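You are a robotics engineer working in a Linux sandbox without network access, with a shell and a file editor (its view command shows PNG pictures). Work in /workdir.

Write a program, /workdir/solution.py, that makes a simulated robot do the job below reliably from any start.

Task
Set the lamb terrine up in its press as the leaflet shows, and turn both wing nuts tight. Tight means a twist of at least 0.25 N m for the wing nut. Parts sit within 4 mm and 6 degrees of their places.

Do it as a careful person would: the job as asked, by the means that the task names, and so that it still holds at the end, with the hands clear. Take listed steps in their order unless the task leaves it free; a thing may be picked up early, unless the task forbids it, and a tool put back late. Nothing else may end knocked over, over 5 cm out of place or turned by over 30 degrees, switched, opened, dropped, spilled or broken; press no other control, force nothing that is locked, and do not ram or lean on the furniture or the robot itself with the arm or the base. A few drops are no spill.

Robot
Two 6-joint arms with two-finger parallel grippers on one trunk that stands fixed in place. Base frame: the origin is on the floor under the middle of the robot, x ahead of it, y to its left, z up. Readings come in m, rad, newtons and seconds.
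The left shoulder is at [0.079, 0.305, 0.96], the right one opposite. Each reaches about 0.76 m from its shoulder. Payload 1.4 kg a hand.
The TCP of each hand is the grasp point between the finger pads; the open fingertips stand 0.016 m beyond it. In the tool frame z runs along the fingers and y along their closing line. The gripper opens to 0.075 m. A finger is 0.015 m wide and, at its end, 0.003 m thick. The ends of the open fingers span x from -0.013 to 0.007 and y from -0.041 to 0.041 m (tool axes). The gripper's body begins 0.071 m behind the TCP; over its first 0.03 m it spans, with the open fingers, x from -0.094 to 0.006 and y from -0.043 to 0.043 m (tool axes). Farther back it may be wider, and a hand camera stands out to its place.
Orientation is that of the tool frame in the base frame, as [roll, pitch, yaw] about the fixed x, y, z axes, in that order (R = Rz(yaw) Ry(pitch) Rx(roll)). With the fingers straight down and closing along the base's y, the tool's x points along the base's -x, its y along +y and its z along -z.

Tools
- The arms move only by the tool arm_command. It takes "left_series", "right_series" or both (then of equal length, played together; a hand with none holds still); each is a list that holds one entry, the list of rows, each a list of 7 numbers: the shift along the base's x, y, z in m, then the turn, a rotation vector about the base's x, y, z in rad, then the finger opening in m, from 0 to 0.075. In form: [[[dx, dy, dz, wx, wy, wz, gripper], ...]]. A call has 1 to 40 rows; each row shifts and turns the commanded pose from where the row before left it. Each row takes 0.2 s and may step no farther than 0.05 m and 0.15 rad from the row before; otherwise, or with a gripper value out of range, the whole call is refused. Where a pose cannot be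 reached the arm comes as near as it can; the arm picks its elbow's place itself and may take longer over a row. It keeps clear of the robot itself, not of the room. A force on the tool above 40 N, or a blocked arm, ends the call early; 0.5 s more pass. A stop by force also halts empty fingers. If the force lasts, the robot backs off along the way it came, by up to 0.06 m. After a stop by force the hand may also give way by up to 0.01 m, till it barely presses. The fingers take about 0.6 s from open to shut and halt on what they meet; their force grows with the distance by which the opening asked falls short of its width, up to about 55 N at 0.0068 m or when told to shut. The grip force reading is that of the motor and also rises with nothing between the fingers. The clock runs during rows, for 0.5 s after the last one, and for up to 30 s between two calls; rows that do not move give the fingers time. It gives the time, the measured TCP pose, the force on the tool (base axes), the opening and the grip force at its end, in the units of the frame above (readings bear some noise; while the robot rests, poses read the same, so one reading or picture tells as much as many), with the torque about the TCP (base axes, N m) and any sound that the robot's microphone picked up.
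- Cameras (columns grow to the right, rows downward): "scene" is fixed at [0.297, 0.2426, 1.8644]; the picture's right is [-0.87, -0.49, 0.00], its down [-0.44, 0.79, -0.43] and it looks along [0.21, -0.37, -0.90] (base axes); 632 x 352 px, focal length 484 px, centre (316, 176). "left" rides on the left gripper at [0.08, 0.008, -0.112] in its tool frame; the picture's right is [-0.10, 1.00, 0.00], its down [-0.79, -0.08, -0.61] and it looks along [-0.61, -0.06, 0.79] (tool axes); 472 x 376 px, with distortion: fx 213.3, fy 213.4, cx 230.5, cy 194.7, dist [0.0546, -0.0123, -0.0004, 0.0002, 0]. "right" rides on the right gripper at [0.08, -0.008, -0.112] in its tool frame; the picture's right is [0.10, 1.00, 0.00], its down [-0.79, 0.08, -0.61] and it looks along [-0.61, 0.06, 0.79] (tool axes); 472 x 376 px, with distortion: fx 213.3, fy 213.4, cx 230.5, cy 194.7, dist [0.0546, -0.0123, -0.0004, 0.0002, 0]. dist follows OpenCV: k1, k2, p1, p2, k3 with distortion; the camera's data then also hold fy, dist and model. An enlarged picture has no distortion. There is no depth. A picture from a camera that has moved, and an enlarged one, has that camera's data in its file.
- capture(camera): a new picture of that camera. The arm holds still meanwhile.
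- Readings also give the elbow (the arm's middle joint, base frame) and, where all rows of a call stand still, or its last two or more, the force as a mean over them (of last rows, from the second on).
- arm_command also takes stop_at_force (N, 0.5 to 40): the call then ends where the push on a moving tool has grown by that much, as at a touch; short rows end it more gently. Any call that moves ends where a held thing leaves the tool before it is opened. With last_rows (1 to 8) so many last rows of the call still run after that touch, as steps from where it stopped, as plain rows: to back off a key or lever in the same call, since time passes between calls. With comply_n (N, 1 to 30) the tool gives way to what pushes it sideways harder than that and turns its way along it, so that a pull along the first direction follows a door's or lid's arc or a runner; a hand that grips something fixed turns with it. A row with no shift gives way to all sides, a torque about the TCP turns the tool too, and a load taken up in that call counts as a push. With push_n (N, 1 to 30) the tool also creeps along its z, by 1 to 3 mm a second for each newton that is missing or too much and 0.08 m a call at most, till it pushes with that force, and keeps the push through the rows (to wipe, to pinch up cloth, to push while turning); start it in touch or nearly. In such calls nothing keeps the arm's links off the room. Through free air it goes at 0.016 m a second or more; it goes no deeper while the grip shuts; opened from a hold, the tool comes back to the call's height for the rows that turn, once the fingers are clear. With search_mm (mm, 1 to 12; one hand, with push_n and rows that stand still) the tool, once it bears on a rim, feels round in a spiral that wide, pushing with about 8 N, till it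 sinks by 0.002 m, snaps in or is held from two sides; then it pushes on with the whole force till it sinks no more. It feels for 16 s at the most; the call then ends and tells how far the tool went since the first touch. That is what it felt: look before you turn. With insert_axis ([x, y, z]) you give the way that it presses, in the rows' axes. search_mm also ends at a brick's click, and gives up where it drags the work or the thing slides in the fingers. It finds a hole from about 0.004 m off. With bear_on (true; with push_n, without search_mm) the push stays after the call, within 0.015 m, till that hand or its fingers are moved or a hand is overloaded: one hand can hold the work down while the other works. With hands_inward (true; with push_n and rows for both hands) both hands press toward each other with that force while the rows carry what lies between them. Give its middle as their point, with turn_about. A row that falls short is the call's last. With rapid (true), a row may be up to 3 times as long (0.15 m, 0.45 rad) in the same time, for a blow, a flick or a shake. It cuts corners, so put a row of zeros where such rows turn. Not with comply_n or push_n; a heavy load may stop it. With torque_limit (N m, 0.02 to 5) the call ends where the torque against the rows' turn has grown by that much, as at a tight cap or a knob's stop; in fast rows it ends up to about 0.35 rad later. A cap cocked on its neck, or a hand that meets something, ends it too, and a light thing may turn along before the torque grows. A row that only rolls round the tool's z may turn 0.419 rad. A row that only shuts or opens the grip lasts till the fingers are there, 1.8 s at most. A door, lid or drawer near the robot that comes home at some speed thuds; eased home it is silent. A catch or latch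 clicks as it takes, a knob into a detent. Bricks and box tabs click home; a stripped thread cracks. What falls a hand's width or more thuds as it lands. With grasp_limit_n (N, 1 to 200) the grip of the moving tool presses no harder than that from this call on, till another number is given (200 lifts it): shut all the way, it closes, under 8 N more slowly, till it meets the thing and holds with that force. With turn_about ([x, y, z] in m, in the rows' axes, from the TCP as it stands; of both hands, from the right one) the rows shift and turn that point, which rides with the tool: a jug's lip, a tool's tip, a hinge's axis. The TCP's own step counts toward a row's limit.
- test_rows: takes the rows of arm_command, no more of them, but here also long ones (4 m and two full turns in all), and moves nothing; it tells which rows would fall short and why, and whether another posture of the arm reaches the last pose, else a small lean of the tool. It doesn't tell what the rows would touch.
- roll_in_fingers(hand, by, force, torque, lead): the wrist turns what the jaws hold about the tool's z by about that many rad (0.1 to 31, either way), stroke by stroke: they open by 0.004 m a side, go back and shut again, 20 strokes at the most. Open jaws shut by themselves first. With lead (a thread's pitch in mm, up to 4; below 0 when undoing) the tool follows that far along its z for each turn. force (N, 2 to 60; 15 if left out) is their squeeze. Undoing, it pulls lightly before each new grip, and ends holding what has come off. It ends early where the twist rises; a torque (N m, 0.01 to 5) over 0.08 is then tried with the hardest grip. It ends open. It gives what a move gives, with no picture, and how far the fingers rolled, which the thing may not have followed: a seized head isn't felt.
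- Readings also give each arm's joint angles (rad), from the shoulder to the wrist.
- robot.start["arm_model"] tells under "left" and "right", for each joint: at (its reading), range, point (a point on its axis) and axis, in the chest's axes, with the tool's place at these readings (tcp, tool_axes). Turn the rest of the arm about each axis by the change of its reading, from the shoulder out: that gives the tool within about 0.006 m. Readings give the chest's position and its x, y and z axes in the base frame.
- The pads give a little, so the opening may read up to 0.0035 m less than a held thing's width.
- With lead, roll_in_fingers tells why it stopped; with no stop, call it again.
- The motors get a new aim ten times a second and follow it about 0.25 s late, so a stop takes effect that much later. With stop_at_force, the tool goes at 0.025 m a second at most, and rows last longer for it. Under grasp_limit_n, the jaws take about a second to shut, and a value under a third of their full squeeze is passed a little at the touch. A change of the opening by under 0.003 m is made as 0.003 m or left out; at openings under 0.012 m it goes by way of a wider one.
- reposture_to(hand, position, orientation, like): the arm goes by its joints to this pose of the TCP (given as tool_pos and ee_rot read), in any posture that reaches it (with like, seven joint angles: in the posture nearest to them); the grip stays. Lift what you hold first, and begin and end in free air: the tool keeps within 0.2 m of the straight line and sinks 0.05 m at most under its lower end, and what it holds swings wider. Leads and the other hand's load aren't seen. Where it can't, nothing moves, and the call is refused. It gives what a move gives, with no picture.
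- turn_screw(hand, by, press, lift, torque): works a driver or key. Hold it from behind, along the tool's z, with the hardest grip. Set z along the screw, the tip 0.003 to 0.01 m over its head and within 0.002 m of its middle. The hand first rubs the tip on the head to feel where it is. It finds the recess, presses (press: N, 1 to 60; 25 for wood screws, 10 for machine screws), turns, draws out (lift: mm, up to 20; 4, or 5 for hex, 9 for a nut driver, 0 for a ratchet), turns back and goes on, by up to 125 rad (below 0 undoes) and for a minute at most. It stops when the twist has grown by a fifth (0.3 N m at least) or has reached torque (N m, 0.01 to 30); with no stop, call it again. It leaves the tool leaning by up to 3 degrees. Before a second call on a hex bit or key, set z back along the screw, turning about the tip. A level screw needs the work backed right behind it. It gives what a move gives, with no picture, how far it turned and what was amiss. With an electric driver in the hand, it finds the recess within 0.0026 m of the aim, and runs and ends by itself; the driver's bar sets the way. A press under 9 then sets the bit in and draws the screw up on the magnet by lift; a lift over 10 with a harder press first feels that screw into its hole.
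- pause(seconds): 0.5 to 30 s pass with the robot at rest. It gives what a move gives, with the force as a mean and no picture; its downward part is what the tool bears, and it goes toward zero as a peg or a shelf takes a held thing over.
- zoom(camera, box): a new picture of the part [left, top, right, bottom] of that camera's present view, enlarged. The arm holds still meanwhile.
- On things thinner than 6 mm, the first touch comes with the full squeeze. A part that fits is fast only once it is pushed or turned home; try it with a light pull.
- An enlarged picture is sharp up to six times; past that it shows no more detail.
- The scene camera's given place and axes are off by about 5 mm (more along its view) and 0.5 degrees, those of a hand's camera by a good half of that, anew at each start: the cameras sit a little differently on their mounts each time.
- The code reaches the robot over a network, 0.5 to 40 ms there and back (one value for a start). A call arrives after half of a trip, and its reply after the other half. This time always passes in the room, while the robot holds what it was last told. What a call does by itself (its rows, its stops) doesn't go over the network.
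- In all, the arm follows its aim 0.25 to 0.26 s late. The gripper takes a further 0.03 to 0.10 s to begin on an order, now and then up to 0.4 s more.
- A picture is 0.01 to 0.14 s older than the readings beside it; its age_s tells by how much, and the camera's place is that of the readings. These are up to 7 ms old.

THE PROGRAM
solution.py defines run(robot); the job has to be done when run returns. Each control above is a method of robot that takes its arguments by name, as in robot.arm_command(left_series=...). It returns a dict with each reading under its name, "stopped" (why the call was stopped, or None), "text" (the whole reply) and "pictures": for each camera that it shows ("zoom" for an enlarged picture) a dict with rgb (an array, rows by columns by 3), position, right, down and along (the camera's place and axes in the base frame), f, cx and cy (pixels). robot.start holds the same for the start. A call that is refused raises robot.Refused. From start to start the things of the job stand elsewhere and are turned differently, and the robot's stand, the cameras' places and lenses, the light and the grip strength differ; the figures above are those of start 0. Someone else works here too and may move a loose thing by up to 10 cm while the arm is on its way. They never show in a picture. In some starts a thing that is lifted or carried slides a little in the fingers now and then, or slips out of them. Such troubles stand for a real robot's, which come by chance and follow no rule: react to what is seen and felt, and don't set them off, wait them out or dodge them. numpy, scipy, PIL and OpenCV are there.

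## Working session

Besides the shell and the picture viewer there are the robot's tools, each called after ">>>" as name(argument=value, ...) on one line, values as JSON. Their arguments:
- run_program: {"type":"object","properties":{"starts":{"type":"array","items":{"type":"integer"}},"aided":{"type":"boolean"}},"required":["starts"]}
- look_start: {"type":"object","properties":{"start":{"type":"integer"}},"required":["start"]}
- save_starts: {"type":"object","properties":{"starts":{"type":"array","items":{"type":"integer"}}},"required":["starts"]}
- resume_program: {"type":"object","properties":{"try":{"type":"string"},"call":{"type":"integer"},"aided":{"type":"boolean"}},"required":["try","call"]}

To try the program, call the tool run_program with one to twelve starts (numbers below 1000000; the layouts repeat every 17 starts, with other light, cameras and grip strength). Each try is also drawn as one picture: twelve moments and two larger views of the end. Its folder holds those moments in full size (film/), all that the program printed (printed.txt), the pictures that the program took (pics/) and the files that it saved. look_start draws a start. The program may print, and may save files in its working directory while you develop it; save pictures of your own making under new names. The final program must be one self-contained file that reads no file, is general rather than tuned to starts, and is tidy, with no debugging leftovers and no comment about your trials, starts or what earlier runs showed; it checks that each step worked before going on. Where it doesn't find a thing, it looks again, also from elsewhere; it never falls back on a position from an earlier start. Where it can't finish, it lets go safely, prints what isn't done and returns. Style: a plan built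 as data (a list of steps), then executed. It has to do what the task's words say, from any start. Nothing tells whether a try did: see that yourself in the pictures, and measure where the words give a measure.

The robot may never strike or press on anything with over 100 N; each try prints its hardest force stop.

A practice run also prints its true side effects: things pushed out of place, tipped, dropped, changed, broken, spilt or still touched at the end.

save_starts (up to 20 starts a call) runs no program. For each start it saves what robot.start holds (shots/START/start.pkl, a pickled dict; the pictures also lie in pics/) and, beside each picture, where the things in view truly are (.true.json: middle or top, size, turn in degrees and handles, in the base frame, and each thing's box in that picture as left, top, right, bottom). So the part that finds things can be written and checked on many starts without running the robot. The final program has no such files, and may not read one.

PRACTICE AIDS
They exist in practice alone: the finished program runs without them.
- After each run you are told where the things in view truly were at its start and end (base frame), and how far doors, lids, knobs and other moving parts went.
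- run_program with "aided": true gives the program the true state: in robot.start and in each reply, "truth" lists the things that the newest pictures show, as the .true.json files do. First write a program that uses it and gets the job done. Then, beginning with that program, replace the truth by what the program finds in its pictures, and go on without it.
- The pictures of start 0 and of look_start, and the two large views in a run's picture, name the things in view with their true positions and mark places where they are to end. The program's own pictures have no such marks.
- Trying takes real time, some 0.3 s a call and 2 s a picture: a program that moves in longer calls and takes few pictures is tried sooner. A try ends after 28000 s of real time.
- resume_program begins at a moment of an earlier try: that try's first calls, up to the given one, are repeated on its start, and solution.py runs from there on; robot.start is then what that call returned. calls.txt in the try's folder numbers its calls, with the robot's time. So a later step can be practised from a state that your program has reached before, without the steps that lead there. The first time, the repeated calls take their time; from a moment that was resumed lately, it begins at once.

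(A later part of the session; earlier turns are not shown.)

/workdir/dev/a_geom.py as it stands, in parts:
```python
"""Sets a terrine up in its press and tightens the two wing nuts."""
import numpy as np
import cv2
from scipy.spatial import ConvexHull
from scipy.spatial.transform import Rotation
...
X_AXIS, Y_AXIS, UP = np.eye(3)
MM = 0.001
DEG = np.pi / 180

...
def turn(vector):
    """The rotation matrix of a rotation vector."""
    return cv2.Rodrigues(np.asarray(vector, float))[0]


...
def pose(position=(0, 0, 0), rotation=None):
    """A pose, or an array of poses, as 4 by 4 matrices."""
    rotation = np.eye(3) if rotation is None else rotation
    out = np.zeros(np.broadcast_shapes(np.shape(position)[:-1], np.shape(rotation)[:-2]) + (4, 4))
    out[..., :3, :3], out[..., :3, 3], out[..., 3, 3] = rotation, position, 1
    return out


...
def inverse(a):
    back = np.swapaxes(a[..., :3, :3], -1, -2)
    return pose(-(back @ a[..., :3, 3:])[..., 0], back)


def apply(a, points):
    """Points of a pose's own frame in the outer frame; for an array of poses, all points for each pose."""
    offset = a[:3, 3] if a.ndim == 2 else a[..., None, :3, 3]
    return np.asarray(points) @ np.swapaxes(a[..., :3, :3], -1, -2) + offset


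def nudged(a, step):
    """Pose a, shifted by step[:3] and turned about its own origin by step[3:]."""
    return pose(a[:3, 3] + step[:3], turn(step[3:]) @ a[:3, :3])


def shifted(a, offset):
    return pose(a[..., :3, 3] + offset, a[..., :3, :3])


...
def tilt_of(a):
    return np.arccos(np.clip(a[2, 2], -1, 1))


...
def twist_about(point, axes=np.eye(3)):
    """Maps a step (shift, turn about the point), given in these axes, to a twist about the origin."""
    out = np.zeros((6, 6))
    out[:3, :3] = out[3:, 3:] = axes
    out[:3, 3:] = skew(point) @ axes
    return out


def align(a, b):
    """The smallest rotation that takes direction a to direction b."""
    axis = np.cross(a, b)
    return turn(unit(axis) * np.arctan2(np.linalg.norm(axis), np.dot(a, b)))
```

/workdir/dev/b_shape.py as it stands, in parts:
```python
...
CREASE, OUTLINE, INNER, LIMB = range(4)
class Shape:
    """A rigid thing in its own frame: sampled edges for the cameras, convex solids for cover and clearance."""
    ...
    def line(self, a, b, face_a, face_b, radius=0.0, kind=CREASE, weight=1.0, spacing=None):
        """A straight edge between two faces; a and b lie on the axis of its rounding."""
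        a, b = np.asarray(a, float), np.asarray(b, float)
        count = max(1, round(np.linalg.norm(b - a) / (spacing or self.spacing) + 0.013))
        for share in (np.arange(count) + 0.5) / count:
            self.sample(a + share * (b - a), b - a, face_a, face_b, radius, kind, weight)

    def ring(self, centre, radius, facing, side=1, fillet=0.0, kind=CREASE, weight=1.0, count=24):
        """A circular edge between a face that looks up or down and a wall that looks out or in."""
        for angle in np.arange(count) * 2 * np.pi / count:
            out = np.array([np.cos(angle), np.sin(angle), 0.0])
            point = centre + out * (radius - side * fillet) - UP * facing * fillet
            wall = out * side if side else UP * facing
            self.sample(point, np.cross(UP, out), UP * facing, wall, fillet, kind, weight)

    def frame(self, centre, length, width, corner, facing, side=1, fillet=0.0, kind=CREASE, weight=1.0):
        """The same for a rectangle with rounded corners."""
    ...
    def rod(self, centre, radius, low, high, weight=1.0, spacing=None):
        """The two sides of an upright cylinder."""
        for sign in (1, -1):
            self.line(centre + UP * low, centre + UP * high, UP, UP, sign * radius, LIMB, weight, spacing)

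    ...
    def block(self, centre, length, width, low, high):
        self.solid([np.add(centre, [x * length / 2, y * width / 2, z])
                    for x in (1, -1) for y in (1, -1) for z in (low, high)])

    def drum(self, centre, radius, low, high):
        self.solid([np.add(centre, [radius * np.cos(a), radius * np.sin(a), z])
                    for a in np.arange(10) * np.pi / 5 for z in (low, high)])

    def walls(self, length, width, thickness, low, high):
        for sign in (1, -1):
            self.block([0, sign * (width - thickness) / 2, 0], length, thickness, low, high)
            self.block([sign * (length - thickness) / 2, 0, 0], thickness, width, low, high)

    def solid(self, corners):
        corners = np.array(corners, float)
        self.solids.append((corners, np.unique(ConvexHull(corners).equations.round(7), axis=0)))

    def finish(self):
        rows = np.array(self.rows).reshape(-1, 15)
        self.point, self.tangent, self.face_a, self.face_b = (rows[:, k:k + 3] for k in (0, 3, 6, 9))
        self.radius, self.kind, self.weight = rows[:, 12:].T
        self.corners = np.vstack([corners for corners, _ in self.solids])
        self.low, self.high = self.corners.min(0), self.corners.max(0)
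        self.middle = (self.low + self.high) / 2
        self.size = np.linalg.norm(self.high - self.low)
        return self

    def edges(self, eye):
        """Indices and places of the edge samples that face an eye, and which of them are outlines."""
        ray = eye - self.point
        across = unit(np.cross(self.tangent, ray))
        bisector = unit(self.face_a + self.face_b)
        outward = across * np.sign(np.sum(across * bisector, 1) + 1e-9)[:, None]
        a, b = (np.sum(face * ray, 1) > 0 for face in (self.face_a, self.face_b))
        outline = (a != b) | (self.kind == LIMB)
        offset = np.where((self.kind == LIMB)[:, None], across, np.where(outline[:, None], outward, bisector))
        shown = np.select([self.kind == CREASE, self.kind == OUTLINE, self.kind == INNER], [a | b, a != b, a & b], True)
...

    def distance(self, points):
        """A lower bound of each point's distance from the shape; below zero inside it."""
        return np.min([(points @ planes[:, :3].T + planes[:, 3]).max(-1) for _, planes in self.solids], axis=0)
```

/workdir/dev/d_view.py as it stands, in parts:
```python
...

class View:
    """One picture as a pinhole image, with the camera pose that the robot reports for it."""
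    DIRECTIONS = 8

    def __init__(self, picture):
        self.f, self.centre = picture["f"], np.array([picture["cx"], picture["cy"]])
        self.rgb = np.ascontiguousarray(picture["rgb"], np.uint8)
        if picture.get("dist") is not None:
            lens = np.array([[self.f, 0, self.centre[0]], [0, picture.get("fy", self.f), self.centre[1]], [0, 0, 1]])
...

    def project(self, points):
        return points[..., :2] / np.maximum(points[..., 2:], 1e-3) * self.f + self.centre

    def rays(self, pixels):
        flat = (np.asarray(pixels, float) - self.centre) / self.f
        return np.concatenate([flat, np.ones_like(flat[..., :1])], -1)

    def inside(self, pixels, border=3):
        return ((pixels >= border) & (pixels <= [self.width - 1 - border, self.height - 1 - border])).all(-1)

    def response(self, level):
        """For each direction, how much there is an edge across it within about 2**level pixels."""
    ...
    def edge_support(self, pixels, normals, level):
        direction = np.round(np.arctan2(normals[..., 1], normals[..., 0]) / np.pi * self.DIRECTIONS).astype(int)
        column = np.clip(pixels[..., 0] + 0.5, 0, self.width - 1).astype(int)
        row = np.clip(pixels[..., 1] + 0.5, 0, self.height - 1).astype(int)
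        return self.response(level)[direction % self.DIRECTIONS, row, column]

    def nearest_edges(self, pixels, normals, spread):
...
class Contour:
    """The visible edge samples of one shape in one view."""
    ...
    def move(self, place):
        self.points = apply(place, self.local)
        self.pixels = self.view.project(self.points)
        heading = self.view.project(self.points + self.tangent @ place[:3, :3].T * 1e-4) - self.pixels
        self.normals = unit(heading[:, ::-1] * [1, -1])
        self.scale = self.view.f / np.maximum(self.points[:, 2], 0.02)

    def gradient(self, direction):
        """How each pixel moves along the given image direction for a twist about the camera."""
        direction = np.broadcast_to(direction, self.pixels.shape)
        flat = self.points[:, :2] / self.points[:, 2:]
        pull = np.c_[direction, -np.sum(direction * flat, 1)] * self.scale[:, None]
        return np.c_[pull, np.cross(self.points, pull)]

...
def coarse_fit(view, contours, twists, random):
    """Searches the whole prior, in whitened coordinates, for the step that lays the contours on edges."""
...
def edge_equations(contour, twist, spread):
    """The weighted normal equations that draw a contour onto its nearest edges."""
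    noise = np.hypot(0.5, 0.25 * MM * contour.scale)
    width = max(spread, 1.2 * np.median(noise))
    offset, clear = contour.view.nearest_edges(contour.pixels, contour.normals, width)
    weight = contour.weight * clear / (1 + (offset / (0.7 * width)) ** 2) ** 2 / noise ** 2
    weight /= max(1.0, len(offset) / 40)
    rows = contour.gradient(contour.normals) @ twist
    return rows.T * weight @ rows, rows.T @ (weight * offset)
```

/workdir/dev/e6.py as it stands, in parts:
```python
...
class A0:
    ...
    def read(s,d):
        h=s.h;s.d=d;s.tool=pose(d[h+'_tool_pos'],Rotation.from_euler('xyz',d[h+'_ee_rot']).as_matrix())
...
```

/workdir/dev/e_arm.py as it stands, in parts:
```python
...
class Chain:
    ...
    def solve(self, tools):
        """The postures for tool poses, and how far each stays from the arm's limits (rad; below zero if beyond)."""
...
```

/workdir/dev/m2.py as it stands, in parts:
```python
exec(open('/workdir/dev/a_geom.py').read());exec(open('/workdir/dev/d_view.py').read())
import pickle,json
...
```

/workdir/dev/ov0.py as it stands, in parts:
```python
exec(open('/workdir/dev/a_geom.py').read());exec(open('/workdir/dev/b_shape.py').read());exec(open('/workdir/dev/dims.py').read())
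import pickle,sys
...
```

View /tmp/v.png

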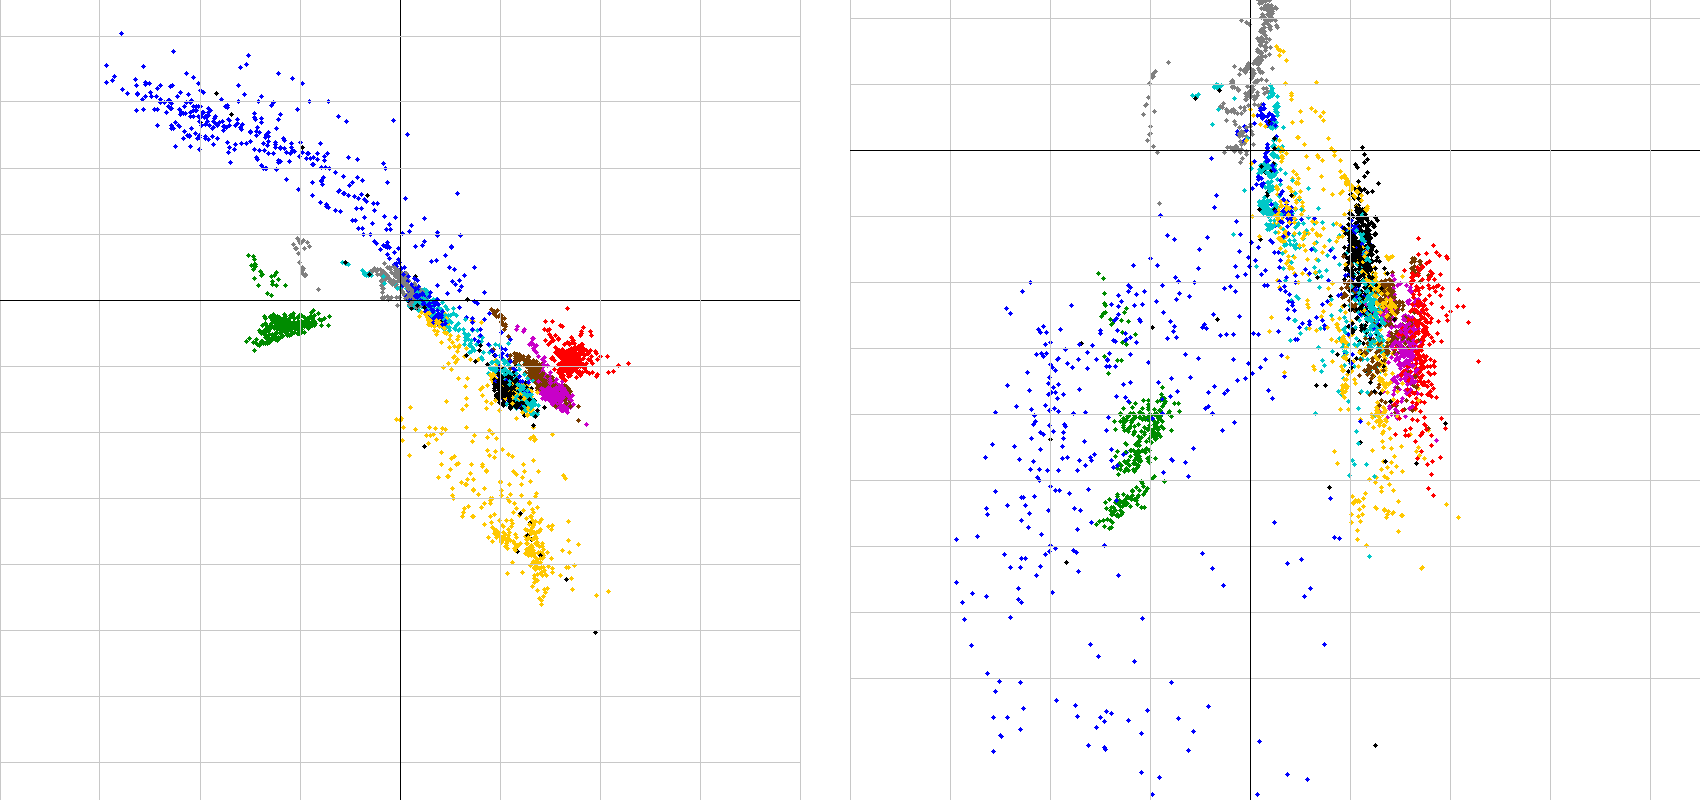

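```bash
cd /workdir/dev; python - <<'E'
s=open('a_geom.py').read()
s=s.replace('''def nudged(a, step):
    """Pose a, shifted by step[:3] and turned about its own origin by step[3:]."""
    return pose(a[:3, 3] + step[:3], turn(step[3:]) @ a[:3, :3])
''','''def nudged(a, step, about=None):
    """Pose a, turned by step[3:] about its origin or the given point, and shifted by step[:3]."""
    rotation, about = turn(step[3:]), a[:3, 3] if about is None else about
    return pose(about + rotation @ (a[:3, 3] - about) + step[:3], rotation @ a[:3, :3])


def turned(vector, about=ORIGIN):
    return nudged(np.eye(4), np.r_[ORIGIN, vector], np.asarray(about, float))
''').replace('MM = 0.001\n','ORIGIN = np.zeros(3)\nMM = 0.001\n')
s+='''
def spread_of(shift, angle):
    """Six standard deviations from those of a shift (mm) and of a turn (degrees), each one or three numbers."""
    return np.r_[np.broadcast_to(shift, 3) * MM, np.broadcast_to(angle, 3) * DEG]


'''
s=s.replace('np.dot(a, b)))\n\n\n\ndef spread','np.dot(a, b)))\n\n\ndef spread')
open('a_geom.py','w').write(s)
s=open('b_shape.py').read()
s=s.replace('''    def finish(self):
''','''    def finish(self, grain=0.008):
''').replace('''        self.size = np.linalg.norm(self.high - self.low)
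        return self
''','''        self.size = np.linalg.norm(self.high - self.low)
        skin = [self.corners]
        for corners, _ in self.solids:
            faces = ConvexHull(corners).simplices
            for a, b in corners[np.unique(np.sort(np.r_[faces[:, :2], faces[:, 1:], faces[:, ::2]]), axis=0)]:
                skin.append(np.linspace(a, b, int(np.linalg.norm(b - a) / grain) + 2))
        skin = np.vstack(skin)
        first = np.unique(np.floor(skin / grain), axis=0, return_index=True)[1]
        self.skin = skin[np.union1d(first, np.arange(len(self.corners)))]
        self.hull = self.corners[ConvexHull(self.corners).vertices]
        return self
''')
i=s.index('    def distance(')
s=s[:i]+'''    def distance(self, points, within):
        """A lower bound of each point's distance from the shape, up to a limit; below zero inside it."""
        out = np.full(points.shape[:-1], within)
        near = ((points > self.low - within) & (points < self.high + within)).all(-1)
        if near.any():
            points = points[near]
            out[near] = np.min([(points @ planes[:, :3].T + planes[:, 3]).max(-1) for _, planes in self.solids], axis=0)
        return np.minimum(out, within)

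    def top(self, place, points):
        """The height of the placed shape's top over each of the points; zero beside it."""
        out = np.zeros(len(points))
        for corners, planes in self.solids:
            corners = apply(place, corners)
            near = np.flatnonzero(((points[:, :2] > corners.min(0)[:2]) & (points[:, :2] < corners.max(0)[:2])).all(1))
            normals = planes[:, :3] @ place[:3, :3].T
            slope = np.where(np.abs(normals[:, 2]) < 1e-9, 1e-9, normals[:, 2])
            crossing = -((points[near] * [1, 1, 0] - place[:3, 3]) @ normals.T + planes[:, 3]) / slope
            upper, lower = crossing[:, slope > 0].min(1), crossing[:, slope < 0].max(1)
            out[near] = np.maximum(out[near], np.where(upper > lower, upper, 0))
        return out


def clearance(shape, places, others, within=0.02):
    """For each place of a shape, its distance from the nearest of the other placed shapes, up to a limit."""
    out = np.full(len(places), within)
    for other, other_place in others:
        relative = inverse(other_place) @ places
        hull = apply(relative, shape.hull)
        near = np.flatnonzero(((hull.max(1) > other.low - within) & (hull.min(1) < other.high + within)).all(1))
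        if len(near):
            gap = other.distance(apply(relative[near], shape.skin), within).min(1)
            gap = np.minimum(gap, shape.distance(apply(inverse(relative[near]), other.skin), within).min(1))
            out[near] = np.minimum(out[near], gap)
    return out


'''
open('b_shape.py','w').write(s)
s=open('d_view.py').read()
i=s.index('class View');j=s.index('    def project')
s=s[:i]+'''def camera_pose(picture):
    axes = np.array([picture["right"], picture["down"], picture["along"]]).T
    return pose(picture["position"], Rotation.from_matrix(axes).as_matrix())


def pinhole(picture):
    """The image without distortion, its focal length and its centre."""
    rgb, f = np.ascontiguousarray(picture["rgb"], np.uint8), picture["f"]
    centre = np.array([picture["cx"], picture["cy"]]) - 0.5
    if picture.get("dist") is not None:
        lens = np.array([[f, 0, centre[0]], [0, picture.get("fy", f), centre[1]], [0, 0, 1]])
        f *= 1.07
        ideal = np.array([[f, 0, centre[0]], [0, f, centre[1]], [0, 0, 1]])
        rgb = cv2.undistort(rgb, lens, np.array(picture["dist"], float), None, ideal)
    return rgb, f, centre


def mosaic(wide, tiles, scale):
    """One large image from enlarged parts of a wide picture, each brought to that picture's exposure."""
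    rgb, f, centre = pinhole(wide)
    rgb, f, centre = cv2.resize(rgb, None, fx=scale, fy=scale), f * scale, (centre + 0.5) * scale - 0.5
    for tile, tile_f, tile_centre in map(pinhole, tiles):
        ratio = f / tile_f
        warp = np.c_[np.eye(2) * ratio, centre - ratio * tile_centre]
        shown = cv2.warpAffine(np.ones(tile.shape[:2], np.uint8), warp, rgb.shape[1::-1], flags=cv2.INTER_NEAREST) > 0
        tile = cv2.warpAffine(tile, warp, rgb.shape[1::-1], borderMode=cv2.BORDER_REPLICATE)[shown]
        rgb[shown] = np.clip(tile * (rgb[shown].mean(0) / tile.mean(0)), 0, 255)
    return rgb, f, centre


class View:
    """A pinhole image, with the maps of its edges and colours."""
    DIRECTIONS = 8

    def __init__(self, rgb, f, centre, cast=0.0):
        self.rgb, self.f, self.centre, self.cast = rgb, f, centre, cast
        self.height, self.width = rgb.shape[:2]
        log = np.log(cv2.GaussianBlur(rgb.astype(np.float32), (0, 0), 0.8) + 14)
        red, green, blue = cv2.split(log)
        self.tone = cv2.merge([log.mean(2), 2.4 * (red - green), 2.0 * (blue - green)])
        self.hue = cv2.merge([red - green, blue - green]) - np.float32(cast)
        self.responses = {}

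    def part(self, points, scale=1.0):
        """The part of the image round these points of the camera's frame."""
        pixels = self.project(points[points[:, 2] > 0.02])
        left, top = np.clip(pixels.min(0) - 8, 0, [self.width - 16, self.height - 16]).astype(int)
        right, bottom = np.clip(pixels.max(0) + 8, [left + 16, top + 16], [self.width, self.height]).astype(int)
        rgb = cv2.resize(self.rgb[top:bottom, left:right], None, fx=scale, fy=scale, interpolation=cv2.INTER_AREA)
        return View(rgb, self.f * scale, (self.centre - [left, top] + 0.5) * scale - 0.5, self.cast)

    def white(self):
        """The hue of the bright, nearly grey parts of the image."""
        bright = self.tone[..., 0] > np.median(self.tone[..., 0])
        hues, white = self.hue[bright & (self.rgb.max(2) < 250)], np.zeros(2)
        for reach in (0.25, 0.15, 0.1):
            near = np.linalg.norm(hues - white, axis=1) < reach
            white = np.median(hues[near], 0) if near.sum() > 200 else white
        return white + self.cast

    def likeness(self, pixels, colour):
        """How much the pixels are of a colour (0 to 1)."""
        middle, width = np.float32(colour)
        offset = (self.at(self.hue, pixels) - middle) / width
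        return np.exp(-0.5 * np.sum(offset ** 2, -1) ** 2) * self.inside(pixels, 0)

    def at(self, image, pixels, *layer):
        column = np.clip(pixels[..., 0] + 0.5, 0, self.width - 1).astype(int)
        row = np.clip(pixels[..., 1] + 0.5, 0, self.height - 1).astype(int)
        return image[(*layer, row, column)]

'''+s[j:]
s=s.replace('''        column = np.clip(pixels[..., 0] + 0.5, 0, self.width - 1).astype(int)
        row = np.clip(pixels[..., 1] + 0.5, 0, self.height - 1).astype(int)
        return self.response(level)[direction % self.DIRECTIONS, row, column]
''','''        return self.at(self.response(level), pixels, direction % self.DIRECTIONS)
''')
i=s.index('    def rays');j=s.index('    def inside');s=s[:i]+s[j:]
s+='''def fit_edges(view, shapes, places, twists, covers, random):
    """Finds the step, in whitened coordinates, that lays the shapes on the view's edges.

    places(step) gives their poses in the camera's frame and twists their derivatives. Returns the step, its
    information matrix and the contours."""
    def trace(step):
        placed = list(zip(shapes, places(step)))
        return [Contour(view, shape, place, covers + [(*other, -0.3 * MM) for other in placed[:k] + placed[k + 1:]])
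                for k, (shape, place) in enumerate(placed)]

    size = twists[0].shape[1]
    step, information = np.zeros(size), np.eye(size)
    contours = trace(step)
    shown = [k for k, contour in enumerate(contours) if len(contour.index) >= 8]
    if not shown:
        return step, information, contours
    step = coarse_fit(view, [contours[k] for k in shown], [twists[k] for k in shown], random)
    for count, spread in enumerate((4, 3, 2, 2, 1.5, 1, 1)):
        if count in (0, 3):
            contours = trace(step)
        information, pull = np.eye(size), -step
        for contour, place, twist in zip(contours, places(step), twists):
            contour.move(place)
            if len(contour.index) >= 8:
                matrix, vector = edge_equations(contour, twist, spread)
                information, pull = information + matrix, pull + vector
        step = step + np.linalg.solve(information, pull)
    for contour, place in zip(contours, places(step)):
        contour.move(place)
    return step, information, contours


'''
s=s.replace('''    rows = contour.gradient(contour.normals) @ twist
    return rows.T * weight @ rows, rows.T @ (weight * offset)
''','''    rows = contour.gradient(contour.normals)
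    return twist.T @ (rows.T * weight @ rows) @ twist, twist.T @ (rows.T @ (weight * offset))
''')
open('d_view.py','w').write(s)
E
cat > c_parts.py <<'E'
# ---------------------------------------------------------------- the things

TABLE = 0.73
BOARD = 0.01
POST, POST_TOP = 0.11, 0.172
FINGERTIP = 0.016
WIDE_OPEN = 0.075

# Colours, as the middle and the width of (log red/green, log blue/green).
GREEN = (-0.22, -0.02), (0.14, 0.2)
BLUE = (-0.42, 0.55), (0.4, 0.35)
BRASS = (0.22, -0.75), (0.2, 0.3)
PINE = (0.22, -0.28), (0.1, 0.14)
WALNUT = (0.3, -0.24), (0.11, 0.17)
MEAT = (0.36, -0.17), (0.12, 0.13)
STEEL = (-0.03, 0.05), (0.2, 0.2)


def board_shape(depth, fitted):
    shape = Shape(0.006)
    shape.box(ORIGIN, depth, 0.27, 0, BOARD, 0.002, 0.001, foot=0.5)
    for y in (0.025, 0.085) if fitted else ():
        shape.drum(Y_AXIS * y, 0.003, BOARD, BOARD + 0.016)
        shape.block(Y_AXIS * (y - 0.12), 0.036, 0.008, BOARD, BOARD + 0.008)
    return shape.finish(0.03)


def base_shape():
    shape = Shape(0.005)
    shape.box(ORIGIN, 0.26, 0.125, 0, 0.022, 0.004, 0.002, foot=0.5)
    for sign in (1, -1):
        foot = X_AXIS * sign * POST
        shape.rod(foot, 0.004, 0.032, POST_TOP - 0.031)
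        shape.rod(foot, 0.0038, POST_TOP - 0.029, POST_TOP - 0.001, spacing=0.002)
        shape.ring(foot + UP * POST_TOP, 0.0039, 1, fillet=0.0012, kind=OUTLINE, count=16)
        shape.drum(foot, 0.004, 0.022, POST_TOP)
        shape.drum(foot, 0.008, 0.022, 0.028)
        for x, y in ((0.05, 0.05), (0.05, -0.05), (0.093, 0.025), (0.093, -0.025)):
            stud = np.array([sign * x, y, 0.0])
            shape.ring(stud + UP * 0.028, 0.004, 1, fillet=0.002, kind=OUTLINE, weight=0.6, count=8)
            shape.block(stud, 0.007, 0.007, 0.022, 0.028)
    return shape.finish()


def pan_shape():
    shape = Shape(0.004)
    shape.frame(UP * 0.016, 0.175, 0.089, 0.008, 1, 1, 0.0005)
    shape.frame(UP * 0.016, 0.171, 0.085, 0.007, 1, -1, 0.0005)
    shape.frame(ORIGIN, 0.175, 0.089, 0.008, -1, 1, 0.002, weight=0.5)
    shape.walls(0.175, 0.089, 0.002, 0, 0.016)
    shape.block(ORIGIN, 0.175, 0.089, 0, 0.002)
    for sign in (1, -1):
        shape.box(Y_AXIS * sign * 0.032, 0.07, 0.003, 0.002, 0.005, 0, 0.0005, foot=0)
        shape.box(X_AXIS * sign * 0.078, 0.003, 0.036, 0.002, 0.005, 0, 0.0005, foot=0)
    return shape.finish()


def mould_shape():
    shape = Shape(0.004)
    shape.box(ORIGIN, 0.15, 0.058, 0, 0.06, 0.005, 0.001, foot=0.5, solid=False)
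    shape.frame(UP * 0.06, 0.144, 0.052, 0.004, 1, -1, 0.0005)
    shape.frame(UP * 0.046, 0.144, 0.052, 0.004, 1, -1, 0, INNER, 0.7)
    shape.walls(0.15, 0.058, 0.003, 0, 0.06)
    shape.block(ORIGIN, 0.15, 0.058, 0, 0.046)
    return shape.finish()


def plate_shape():
    shape = Shape(0.004)
    shape.box(ORIGIN, 0.142, 0.05, 0, 0.008, 0.002, 0.001, foot=0.7)
    shape.box(ORIGIN, 0.1, 0.023, 0.008, 0.036, 0.002, 0.001, foot=0)
    shape.frame(UP * 0.008, 0.1, 0.023, 0.002, 1, 1, 0, INNER, 0.7)
    return shape.finish()


def beam_shape():
    shape = Shape(0.004)
    shape.box(ORIGIN, 0.25, 0.03, 0, 0.016)
    for sign in (1, -1):
        shape.ring(np.array([sign * POST, 0, 0.016]), 0.0045, 1, 0, count=20)
        shape.ring(np.array([sign * POST, 0, 0]), 0.0045, -1, 0, count=20)
    return shape.finish()


def add_tube(shape, radius, bore, height, fillet):
    for z, facing in ((height, 1), (0.0, -1)):
        shape.ring(UP * z, radius, facing, 1, fillet, count=32)
        shape.ring(UP * z, bore, facing, 0, count=20)
    shape.rod(ORIGIN, radius, fillet, height - fillet)
    shape.drum(ORIGIN, radius, 0, height)


def tube_shape(*sizes):
    shape = Shape(0.0015)
    add_tube(shape, *sizes)
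    return shape.finish(0.004)


def nut_shape():
    shape = Shape(0.0018)
    add_tube(shape, 0.008, 0.0042, 0.0105, 0.0004)
    wing = np.array([(5.3, 2.0), (8.3, 2.5), (14, 3.9), (20.6, 10.4), (21.5, 13), (20.7, 17.4), (19.3, 19.1),
                     (17.2, 19.8), (10.3, 17.6), (5.3, 10.6)]) * MM
    for sign in (1, -1):
        rim = np.c_[sign * wing[:, 0], np.zeros(len(wing)), wing[:, 1]]
        for side in (Y_AXIS, -Y_AXIS):
            for a, b in zip(rim[1:], rim[2:]):
                shape.line(a + side * 0.0018, b + side * 0.0018, side, np.cross(Y_AXIS, b - a) * sign)
        for k in (4, 6):
            faces = (np.cross(Y_AXIS, rim[j + 1] - rim[j]) * sign for j in (k - 1, k))
            shape.line(rim[k] - Y_AXIS * 0.0018, rim[k] + Y_AXIS * 0.0018, *faces, kind=OUTLINE)
        shape.solid(np.r_[rim + Y_AXIS * 0.0018, rim - Y_AXIS * 0.0018])
    return shape.finish(0.004)


@functools.lru_cache(maxsize=None)
def gripper_shape(gap_mm, whole=True):
    """The hand in its tool frame, with the fingers' outer edges. The whole one has the camera, the wrist and a margin."""
    shape, half = Shape(0.001), gap_mm * MM / 2
    # Along the finger: its z, the x of its trailing edge and its thickness.
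    sections = np.array([(16, -5, 2), (-11, -32, 6.5), (-48, -72, 21.5), (-72, -94, 21.5)]) * MM
    for sign in (1, -1):
        for pair in (sections[:2], sections[1:]):
            shape.solid([(x, sign * (half + y), z) for z, back, thick in pair for x in (back, 0.006) for y in (0, thick)])
        edge = np.array([(6, 2.15, 14.5), (6, 6.4, -11), (6, 14, -30.5)]) * MM * [1, sign, 1] + Y_AXIS * sign * half
        for a, b in zip(edge, edge[1:]):
            shape.line(a, b, X_AXIS, X_AXIS)
        shape.line((0.006, sign * (half + 0.0005), 0.016), (0.006, sign * (half + 0.0013), 0.016), X_AXIS, X_AXIS,
                   weight=2, spacing=0.0002)
    margin = 0.003 if whole else 0.0
    shape.block(X_AXIS * -0.044, 0.1 + 2 * margin, 0.086 + 2 * margin, -0.101, -0.071 + margin)
    shape.drum(X_AXIS * -0.044, 0.034 + margin, -0.17, -0.101)
    if whole:
        shape.block(X_AXIS * -0.044, 0.1, 0.09, -0.26, -0.17)
        shape.block(X_AXIS * 0.04, 0.07, 0.03, -0.14, -0.118)
        shape.solid([(x * MM, y, z * MM) for x, z in ((95, -98), (64, -122), (111, -119), (80, -143))
                     for y in (0.026, -0.026)])
    return shape.finish(0.012)


class Grasp:
    """A way to hold a thing: the tool's pose in the thing's frame, with the point that the pads meet at."""

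    def __init__(self, tool, point, width, opening, cost):
        self.tool, self.point, self.width, self.opening, self.cost = tool, np.array(point, float), width, opening, cost


def pinches(points, width, opening, leans, depths, closing=Y_AXIS, cost=0.0, lean_cost=0.3):
    """Grasps from above at these points, leaning about the closing line, with the tips so deep past the point."""
    grasps = []
    for point, lean, depth, sign in itertools.product(points, leans, depths, (1, -1)):
        along = turn(closing * lean * DEG) @ -UP
        rotation = np.c_[np.cross(sign * closing, along), sign * closing, along]
        tool = pose(np.array(point) + along * (depth - FINGERTIP), rotation) @ pose(X_AXIS * (0.0005 + 0.2 * depth))
        price = cost + lean_cost * (lean / 45) ** 2 + 8 * abs(point[0]) + 250 * (max(depths) - depth)
        grasps.append(Grasp(tool, point, width, opening, price))
    return grasps


class Kind:
    """What all things of one sort share: shape, colour, symmetry, the ways they lie and the ways to hold them."""

    def __init__(self, shape, colour, paint, spins=2, flips=False, rolls=(0,), grasps=(), mass=0.02, rocks=0):
        self.shape, self.colour, self.grasps, self.mass, self.rocks = shape, colour, list(grasps), mass, rocks
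        self.paint = np.array(list(itertools.product(*paint))) * MM
        self.round, self.small = spins > 2, shape.size < 0.06
        self.rests = [turned(X_AXIS * roll * DEG) for roll in rolls]
        overturns = [np.eye(4), turned(X_AXIS * np.pi, shape.middle)][:1 + flips]
        self.symmetries = np.array([over @ turned(UP * 2 * np.pi * k / spins) for over in overturns for k in range(spins)])


def make_kinds():
    def row(half, count):
        return np.linspace(-half, half, count)

    def along(offsets, z):
        return [(x * MM, 0, z * MM) for x in offsets]

    leans = range(-40, 41, 10)
    hub = pinches(along([0], 6), 0.016, 0.03, [0], [0.004])
    tips = pinches(along([0], 14), 0.043, 0.055, range(-90, 91, 10), [0.004, 0.0025], X_AXIS, 0.1, 0.05)
    return {
        "mould board": Kind(board_shape(0.22, False), PINE, (row(104, 6), row(129, 6), [10])),
        "parts board": Kind(board_shape(0.2, True), PINE, (row(94, 6), row(129, 6), [10]), spins=1),
        "base": Kind(base_shape(), GREEN, (row(120, 6), row(55, 4), [22]), mass=1.6),
        "pan": Kind(pan_shape(), STEEL, (row(70, 5), row(24, 3), [2]), mass=0.2, grasps=pinches(
            [(x, 0.0435, 0.011) for x in (0, 0.012, -0.012)], 0.002, 0.013, leans, [0.006])),
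        "mould": Kind(mould_shape(), MEAT, (row(60, 6), row(14, 3), [46]), mass=0.6, grasps=pinches(
            along([0, 6, 12, 24], 50), 0.058, 0.073, leans, [0.012])),
        "plate": Kind(plate_shape(), WALNUT, (row(44, 6), row(7, 3), [36]), mass=0.1, grasps=pinches(
            along([0, 6, 15, 30], 29), 0.023, 0.036, leans, [0.01])),
        "beam": Kind(beam_shape(), WALNUT, (row(95, 8), row(10, 3), [16]), flips=True, rolls=(0, 30), mass=0.1,
                     grasps=pinches(along([0, 30, 55], 9), 0.03, 0.043, leans, [0.006])),
        "spring": Kind(tube_shape(0.0088, 0.0055, 0.03, 0.0005), BLUE, (row(5, 2), row(5, 2), [5, 15, 25]), 24, True,
                       (0, 90, 65), pinches(along([0], 20), 0.018, 0.03, range(0, 91, 10), [0.006, 0.004]), rocks=12),
        "washer": Kind(tube_shape(0.012, 0.0043, 0.003, 0.0002), STEEL, (row(6, 2), row(6, 2), [3]), 24, True,
                       grasps=pinches(along([0], 1.5), 0.024, 0.036, range(0, 51, 10), [0.004, 0.0008, -0.0003])),
        "nut": Kind(nut_shape(), BRASS, ([-16, -13, -10, 10, 13, 16], [0], [9, 13]), rolls=(0, 90),
                    grasps=hub + tips, rocks=20),
    }


E
sed -i 's/^import numpy as np$/import functools\nimport itertools\n\nimport cv2\nimport numpy as np/; 0,/^import numpy as np\nimport cv2/s///' a_geom.py; python - <<'E'
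s=open('/workdir/dev/a_geom.py').read().replace('import numpy as np\nimport cv2\n','import numpy as np\n').replace('from scipy.spatial import ConvexHull','from scipy.linalg import block_diag\nfrom scipy.spatial import ConvexHull');open('/workdir/dev/a_geom.py','w').write(s);print(s[:330])
E
cat > f_belief.py <<'E'
# ---------------------------------------------------------------- what the robot believes

class Belief:
    """One Gaussian estimate over the cameras' mounts, the arms' errors and the poses of all things.

    A member has a slot in the state. Its place(step) is its pose after a step of the state, its twists() the
    derivative of that pose, and its correct(step) takes the step for good."""

    def __init__(self):
        self.covariance = np.zeros((0, 0))
        self.members = []
        self.random = np.random.default_rng(0)

    def add(self, member, spread):
        member.belief, member.slot = self, slice(len(self.covariance), len(self.covariance) + len(spread))
        self.covariance = block_diag(self.covariance, np.diag(np.square(spread)))
        self.members.append(member)

    def rows(self, member, block):
        out = np.zeros((len(block), len(self.covariance)))
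        out[:, member.slot] = block
        return out

    def correct(self, step):
        for member in self.members:
            member.correct(step)

    def loosen(self, columns):
        """Adds noise; each column is one independent cause of it."""
        self.covariance += columns @ columns.T

    def redefine(self, member, rows):
        """The member's error becomes these rows times the state's error."""
        change = np.eye(len(self.covariance))
        change[member.slot] = rows
        self.covariance = change @ self.covariance @ change.T

    def tie(self, rows, misses, spread):
        """Takes in that the rows times the state's error are these misses."""
        gain = self.covariance @ rows.T @ np.linalg.inv(rows @ self.covariance @ rows.T + np.diag(np.square(spread)))
        self.covariance -= gain @ rows @ self.covariance
        self.correct(gain @ misses)

    def observe(self, view, eye, things, covers, wanted=()):
        """Fits the things to a view, leaving out those that it doesn't bear out. Returns each one's support."""
        size = len(self.covariance)
        root = np.linalg.cholesky((self.covariance + self.covariance.T) / 2 + 1e-14 * np.eye(size))
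        back = inverse(eye.place())
        things, supports = list(things), {}
        while things:
            # Each thing may also seem a little off in this view alone, as no model of a shape is exact.
            slack = [spread_of(0.15, 0.012 / thing.shape.size) for thing in things]
            twists = []
            for k, thing in enumerate(things):
                own = np.zeros((6, 6 * len(things)))
                own[:, 6 * k:6 * k + 6] = twist_about(thing.centre()) * slack[k]
                twists.append(twist_about(back[:3, 3], back[:3, :3]) @ np.c_[(thing.twists() - eye.twists()) @ root, own])

            def places(whitened):
                step, own_steps = root @ whitened[:size], whitened[size:].reshape(-1, 6) * slack
                camera = inverse(eye.place(step))
                return [camera @ nudged(t.place(step), own, t.centre(step)) for t, own in zip(things, own_steps)]

            whitened, information, contours = fit_edges(view, [t.shape for t in things], places, twists, covers, self.random)
            seen = {thing: thing.support(contour, place) for thing, contour, place in zip(things, contours, places(whitened))
                    if len(contour.index) >= 8}
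            supports.update(seen)
            doubtful = [thing for thing in seen if seen[thing] < SUPPORTED]
            if not doubtful:
                self.covariance = root @ np.linalg.inv(information)[:size, :size] @ root.T
                self.correct(root @ whitened[:size])
                break
            doubtful = [thing for thing in doubtful if thing not in wanted] or doubtful
            things = [thing for thing in seen if thing not in doubtful]
        return supports


SUPPORTED = 0.3


class Thing:
    """A thing of the job. Its pose is kept in the base frame, or in the tool frame of the hand that holds it."""

    def __init__(self, name, kind, belief):
        self.name, self.kind, self.shape = name, kind, kind.shape
        self.pose = self.hand = self.grasp = None
        belief.add(self, np.zeros(6))

    def own_pose(self, step):
        return self.pose if step is None else nudged(self.pose, step[self.slot], apply(self.pose, self.shape.middle))

    def place(self, step=None):
        return self.hand.place(step) @ self.own_pose(step) if self.hand else self.own_pose(step)

    def centre(self, step=None):
        return apply(self.place(step), self.shape.middle)

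    def own_twists(self):
        return twist_about(self.centre(), self.hand.place()[:3, :3] if self.hand else np.eye(3))

    def twists(self):
        return self.belief.rows(self, self.own_twists()) + (self.hand.twists() if self.hand else 0)

    def correct(self, step):
        if self.pose is not None:
            self.pose = self.own_pose(step)

    def loosen(self, spread):
        self.belief.loosen(self.belief.rows(self, np.diag(spread)).T)

    def set(self, place, spread, eye=None):
        """Forgets where the thing was: it is at this place, as seen by this eye."""
        self.hand, self.pose = None, place
        self.belief.redefine(self, np.linalg.solve(self.own_twists(), eye.twists()) if eye else 0)
        self.loosen(spread)

    def hand_over(self, hand):
        """From now on the thing moves with this hand, or with none."""
        place, twists = self.place(), self.twists()
        self.hand, self.pose = hand, inverse(hand.place()) @ place if hand else place
        self.belief.redefine(self, np.linalg.solve(self.own_twists(), twists - (hand.twists() if hand else 0)))

    def support(self, contour, place):
        return self.kind.support(contour, place)


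class Fingers:
    """A hand's own fingers, as something for its camera to see."""

    def __init__(self, hand):
        self.shape, self.place, self.twists = gripper_shape(round(hand.gap / MM, 1), False), hand.place, hand.twists

    def centre(self, step=None):
        return self.place(step)[:3, 3]

    def support(self, contour, place):
        return contour.support()


class Camera:
    """A camera that is fixed in the room or rides on a hand, some way off its reported pose."""

    def __init__(self, name, picture, belief, hand=None):
        self.name, self.hand = name, hand
        self.lens = picture
        self.pose = inverse(hand.read) @ camera_pose(picture) if hand else camera_pose(picture)
        self.cast = View(*pinhole(picture)).white()
        belief.add(self, spread_of(2.5, 0.35) if hand else spread_of(7, 0.5))

    def place(self, step=None):
        own = self.pose if step is None else nudged(self.pose, step[self.slot])
        return self.hand.place(step) @ own if self.hand else own

    def twists(self):
        axes = self.hand.place()[:3, :3] if self.hand else np.eye(3)
        return self.belief.rows(self, twist_about(self.place()[:3, 3], axes)) + (self.hand.twists() if self.hand else 0)

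    def correct(self, step):
        self.pose = nudged(self.pose, step[self.slot])

    def pixels(self, points):
        """Where the points lie in this camera's plain picture."""
        points = apply(inverse(self.place()), points)
        flat = np.clip(points[:, :2] / np.maximum(points[:, 2:], 0.02), -1.5, 1.5)
        first, second = (0, 0) if self.lens.get("dist") is None else self.lens["dist"][:2]
        square = np.sum(flat ** 2, 1, keepdims=True)
        return flat * (1 + first * square + second * square ** 2) * self.lens["f"] + [self.lens["cx"], self.lens["cy"]]

    def box(self, points):
        """The box to enlarge so as to show these points."""
        size = np.array(self.lens["rgb"].shape[1::-1])
        pixels = np.clip(self.pixels(points), 0, size)
        half = size / 2 * np.clip(np.max(np.ptp(pixels, axis=0) / size), 1 / 6, 1)
        middle = np.clip((pixels.min(0) + pixels.max(0)) / 2, half, size - half)
        return [int(round(edge)) for edge in np.r_[middle - half, middle + half]]


E
cat > g_find.py <<'E'
# ---------------------------------------------------------------- finding things

def ground(solids, points):
    """The height of the table, or of what lies on it, at these points."""
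    return np.max([np.full(len(points), TABLE)] + [shape.top(place, points) for shape, place in solids], axis=0)


def lowered(shape, place, solids):
    """The place moved up or down until the shape rests on the solids."""
    points = apply(place, shape.skin)
    return shifted(place, UP * np.max(ground(solids, points) - points[:, 2]))


def postures(kind, yaws):
    """The ways in which a thing may lie, each with its middle over the origin and its foot at height zero."""
    for rest in kind.rests:
        upright = rest[2, 2] > 0.99
        period = 2 * np.pi / len(kind.symmetries[kind.symmetries[:, 2, 2] > 0]) if upright else 2 * np.pi
        step = min(0.26, 0.02 / kind.shape.size)
        for yaw in np.arange(0, period, step) if yaws is None else yaws:
            posture = turned(UP * yaw) @ rest
            middle, foot = apply(posture, kind.shape.middle), apply(posture, kind.shape.hull)[:, 2].min()
            yield shifted(posture, [-middle[0], -middle[1], -foot])


def guesses(kind, view, camera, area, solids, yaws, count):
    """The likeliest places of a thing in a view, from its colour and a coarse match of its edges."""
    step = 0.003 if kind.small else 0.007
    (left, near), (right, far) = area
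    spots = np.stack(np.meshgrid(np.arange(left, right, step), np.arange(near, far, step), 0.0), -1).reshape(-1, 3)
    spots[:, 2] = ground(solids, spots)
    back = inverse(camera)
    middle = apply(back, spots.mean(0))
    scale = min(1.0, 3.0 / step * np.linalg.norm(middle) / view.f)
    view = view.part(apply(back, np.r_[spots[::37], spots[::37] + UP * 0.07]), scale)
    seen = apply(back, spots).astype(np.float32)
    paint = kind.paint[:: max(1, len(kind.paint) // 6) | 1]
    found = []
    for posture in postures(kind, yaws):
        def pixels(points, index):
            return view.project(seen[index, None] + (apply(posture, points) @ back[:3, :3].T).astype(np.float32))

        index = np.flatnonzero(view.likeness(pixels(paint, slice(None)), kind.colour).mean(1) > 0.3)
        if not len(index):
            continue
        eye = apply(inverse(shifted(posture, np.median(spots[index], 0))), camera[:3, 3])
        samples, points, outline = kind.shape.edges(eye)
        keep = np.flatnonzero(~kind.shape.covers(points, eye, -0.0015))
        keep = keep[np.linspace(0, len(keep) - 1, 70).astype(int)]
        at = pixels(points[keep], index)
        normals = (pixels(points[keep] + kind.shape.tangent[samples[keep]] * MM, index) - at)[..., ::-1] * [1, -1]
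        weight = kind.shape.weight[samples[keep]] * np.where(outline[keep], 1.0, 0.6)
        score = view.edge_support(at, normals, 1) @ weight / weight.sum()
        score *= 0.3 + view.likeness(pixels(kind.paint, index), kind.colour).mean(1)
        for _ in range(count):
            best = score.argmax()
            found.append((score[best], shifted(posture, spots[index[best]])))
            score[np.linalg.norm(spots[index] - spots[index[best]], axis=1) < 0.25 * kind.shape.size] = 0
    found.sort(key=lambda guess: -guess[0])
    kept = []
    for score, place in found:
        if len(kept) < count and score > 0.55 * found[0][0] and all(apart(kind, place, other) > 1.6 * step for other in kept):
            kept.append(place)
    return kept


def apart(kind, a, b):
    """How far a thing's corners lie apart at two places, given its symmetry."""
    return np.linalg.norm(apply(a @ kind.symmetries, kind.shape.hull) - apply(b, kind.shape.hull), axis=2).mean(1).min()


def refine(kind, view, camera, place, spread, solids, random):
    """The place drawn onto the view's edges, and its support there."""
    back, centre = inverse(camera), apply(place, kind.shape.middle)
    view = view.part(apply(back, centre + (apply(place, kind.shape.hull) - centre) * (1.2 + 0.03 / kind.shape.size)))
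    twists = twist_about(apply(back, centre), back[:3, :3]) * spread
    covers = [(shape, back @ other, -0.001) for shape, other in solids if shape.high[2] > 0.027]
    step, _, (contour,) = fit_edges(view, [kind.shape], lambda z: [back @ nudged(place, z * spread, centre)], [twists],
                                    covers, random)
    place = nudged(place, step * spread, centre)
    return place, kind.support(contour, back @ place) - 0.004 * step @ step


def find(kind, view, camera, area, solids, taken, random, yaws=None):
    """The best place of a thing of this kind in the area, away from the places that are taken, and its support."""
    best = None, 0.0
    spread = spread_of((3, 3, 1.5), 12) if kind.small else spread_of((5, 5, 2), (2.5, 2.5, 3))
    for place in guesses(kind, view, camera, area, solids, yaws, (10 if kind.small else 5) * (1 + len(taken))):
        centre = apply(place, kind.shape.middle)
        if all(np.linalg.norm((centre - apply(other, kind.shape.middle))[:2]) > min(0.2, 0.33 * kind.shape.size)
               for other in taken):
            best = max(best, refine(kind, view, camera, place, spread, solids, random), key=lambda fit: fit[1])
    return best


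E
python - <<'E'
s=open('/workdir/dev/c_parts.py').read()
s=s.replace('''for over in overturns for k in range(spins)])
''','''for over in overturns for k in range(spins)])

    def support(self, contour, place):
        """How well a view bears out a thing of this kind at a place in the camera's frame (0 to 1)."""
        if not self.small:
            return contour.support()
        paint = contour.view.project(apply(place, self.paint))
        return contour.support() * min(1.0, 0.3 + 1.2 * contour.view.likeness(paint, self.colour).mean())
''')
open('/workdir/dev/c_parts.py','w').write(s)
E
cat > lib.py <<'E'
import glob,pickle,time,sys,os
for f in sorted(glob.glob('/workdir/dev/[a-j]_*.py')):exec(compile(open(f).read(),f,'exec'))
np.set_printoptions(precision=3,suppress=True,linewidth=190)
TN={'press base':'base','drip pan':'pan','terrine mould':'mould','pressing plate':'plate','press beam':'beam','mould board':'mould board','press parts board':'parts board','press spring':'spring','thick washer':'washer','wing nut':'nut'}
def draw(v,cs,k=1,im=None,col=(0,0,255)):
    if im is None:im=cv2.resize(v.rgb[...,::-1],None,fx=k,fy=k,interpolation=cv2.INTER_CUBIC)
    for c in cs:
        for u in (c.pixels+.5)*k-.5:cv2.circle(im,(int(u[0]*16),int(u[1]*16)),12,col,-1,cv2.LINE_AA,4)
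    return im
def sheet(ims,cols,w,h,out='/tmp/v.png'):
    M=np.zeros((-(-len(ims)//cols)*h,cols*w,3),np.uint8)
    for k,i in enumerate(ims):
        s=min(w/i.shape[1],h/i.shape[0]);i=cv2.resize(i,(int(i.shape[1]*s),int(i.shape[0]*s)),interpolation=cv2.INTER_AREA);M[k//cols*h:k//cols*h+i.shape[0],k%cols*w:k%cols*w+i.shape[1]]=i
    cv2.imwrite(out,M)
E
cat > t1.py <<'E'
exec(open('/workdir/dev/lib.py').read())
K=make_kinds();rng=np.random.default_rng(0);ims=[]
for f in sorted(glob.glob('/workdir/runs/0*/survey.pkl'))[int(sys.argv[1]):int(sys.argv[2])]:
    D=pickle.load(open(f,'rb'));t0=time.time();cast=View(*pinhole(D['wide'])).white();v=View(*mosaic(D['wide'],[p for b,p in D['tiles']],4),cast);C=camera_pose(D['wide'])
    solids=[];got={};line_=''
    for n in('mould board','parts board','base','mould','pan','plate','beam','spring','spring','nut','nut','washer','washer'):
        taken=got.get(n,[]) if n!='parts board' else got['mould board']
        p,s=find(K[n],v,C,((.2,-.47),(.8,.42)),[x for x in solids[:2]],taken,rng,np.arange(-4,5)*.05 if 'board' in n else None)
        if p is None:line_+=f' {n} NONE';continue
        got.setdefault(n,[]).append(p);solids.append((K[n].shape,p));c=apply(p,K[n].shape.middle)
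        tr=[t for t in D['start']['truth']+D['truth'] if TN.get(t['name'])==n]
        if tr:
            t=min(tr,key=lambda t:np.linalg.norm(t['centre']-c));line_+=' %s %.2f %.0fmm'%(n[:3],s,np.linalg.norm(t['centre']-c)*1e3)+('(%d/%d)'%(tilt_of(p)/DEG,t['tilt']) if K[n].small and n!='washer' else '')
        else:line_+=' %s %.2f'%(n[:3],s)
    print(f[-13:-11],'%.0fs'%(time.time()-t0),line_)
    for sh,p in solids[7:11]:
        c=apply(p,sh.middle);w=v.part(apply(inverse(C),c+np.array([[.03,0,0],[-.03,0,0],[0,.03,0],[0,-.03,0]])));ims.append(draw(w,[Contour(w,sh,inverse(C)@p,[])],2.5))
sheet(ims,12,155,155)
E
python t1.py 0 12
```

```text
"""Sets a terrine up in its press and tightens the two wing nuts."""
import functools
import itertools

import cv2
import numpy as np
from scipy.linalg import block_diag
from scipy.spatial import ConvexHull
from scipy.spatial.transform import Rotation

# ---------------------------------------------------------------- poses

X_A
17 26s  mou 0.90 par 0.91 9mm bas 0.69 8mm mou 0.94 9mm pan 0.79 10mm pla 0.88 9mm bea 0.91 9mm spr 0.91 10mm(3/0) spr 0.88 9mm(2/0) nut 0.91 9mm(89/90) nut 0.88 10mm(89/90) was 0.93 9mm was 0.92 9mm
18 26s  mou 0.98 par 0.96 6mm bas 0.75 2mm mou 0.92 4mm pan 0.82 4mm pla 0.92 3mm bea 0.89 5mm spr 0.92 5mm(3/0) spr 0.86 4mm(0/0) nut 0.88 5mm(89/90) nut 0.88 6mm(90/90) was 0.95 9mm was 0.94 5mm
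19 25s  mou 0.89 12mm par 0.85 14mm bas 0.72 9mm mou 0.95 13mm pan 0.79 13mm pla 0.90 14mm bea 0.89 14mm spr 0.90 14mm(2/0) spr 0.85 13mm(48/62) nut 0.90 16mm(85/87) nut 0.87 15mm(91/90) was 0.95 14mm was 0.94 18mm
20 26s  mou 0.92 6mm par 0.90 6mm bas 0.72 3mm mou 0.95 6mm pan 0.80 7mm pla 0.90 5mm bea 0.89 5mm spr 0.94 5mm(1/0) spr 0.82 5mm(0/0) nut 0.96 4mm(3/0) nut 0.91 4mm(90/90) was 0.97 5mm was 0.96 6mm
21 26s  mou 0.86 9mm par 0.84 9mm bas 0.77 7mm mou 0.93 8mm pan 0.78 9mm pla 0.88 8mm bea 0.91 9mm spr 0.88 8mm(1/0) spr 0.85 9mm(0/0) nut 0.92 11mm(90/90) nut 0.89 10mm(87/87) was 0.96 10mm was 0.96 11mm
22 25s  mou 0.84 13mm par 0.94 14mm bas 0.73 10mm mou 0.93 14mm pan 0.78 14mm pla 0.88 12mm bea 0.90 13mm spr 0.91 12mm(4/0) spr 0.89 14mm(0/0) nut 0.95 12mm(10/0) nut 0.90 12mm(90/91) was 0.94 14mm was 0.92 14mm
23 25s  mou 0.88 par 0.88 6mm bas 0.70 5mm mou 0.90 3mm pan 0.77 3mm pla 0.91 3mm bea 0.90 8mm spr 0.92 3mm(3/0) spr 0.89 6mm(2/0) nut 0.91 6mm(90/90) nut 0.90 5mm(92/92) was 0.95 7mm was 0.94 7mm
24 27s  mou 0.97 14mm par 0.96 14mm bas 0.73 15mm mou 0.95 13mm pan 0.81 15mm pla 0.85 14mm bea 0.88 15mm spr 0.89 14mm(0/0) spr 0.87 16mm(1/0) nut 0.90 13mm(91/90) nut 0.88 17mm(88/90) was 0.95 14mm was 0.95 14mm
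25 27s  mou 0.64 par 0.93 11mm bas 0.79 11mm mou 0.49 230mm pan 0.39 203mm pla 0.54 506mm bea 0.60 174mm spr 0.83 13mm(67/90) spr 0.83 11mm(3/0) nut 0.50 27mm(20/89) nut 0.51 18mm(86/90) was 0.86 15mm was 0.81 548mm
26 27s  mou 0.90 par 0.96 8mm bas 0.78 8mm mou 0.93 8mm pan 0.85 9mm pla 0.93 8mm bea 0.90 8mm spr 0.88 10mm(72/90) spr 0.87 8mm(0/0) nut 0.88 7mm(89/90) nut 0.87 8mm(90/90) was 0.96 9mm was 0.95 9mm
27 25s  mou 0.98 par 0.96 12mm bas 0.76 11mm mou 0.93 12mm pan 0.84 12mm pla 0.91 12mm bea 0.89 13mm spr 0.87 12mm(73/90) spr 0.87 11mm(0/0) nut 0.95 12mm(92/92) nut 0.85 11mm(87/90) was 0.96 14mm was 0.96 15mm
28 26s  mou 0.85 18mm par 0.88 18mm bas 0.75 17mm mou 0.95 19mm pan 0.84 19mm pla 0.80 18mm bea 0.89 17mm spr 0.87 14mm(1/90) spr 0.85 18mm(102/90) nut 0.92 17mm(86/90) nut NONE was 0.97 17mm was 0.96 18mm
```

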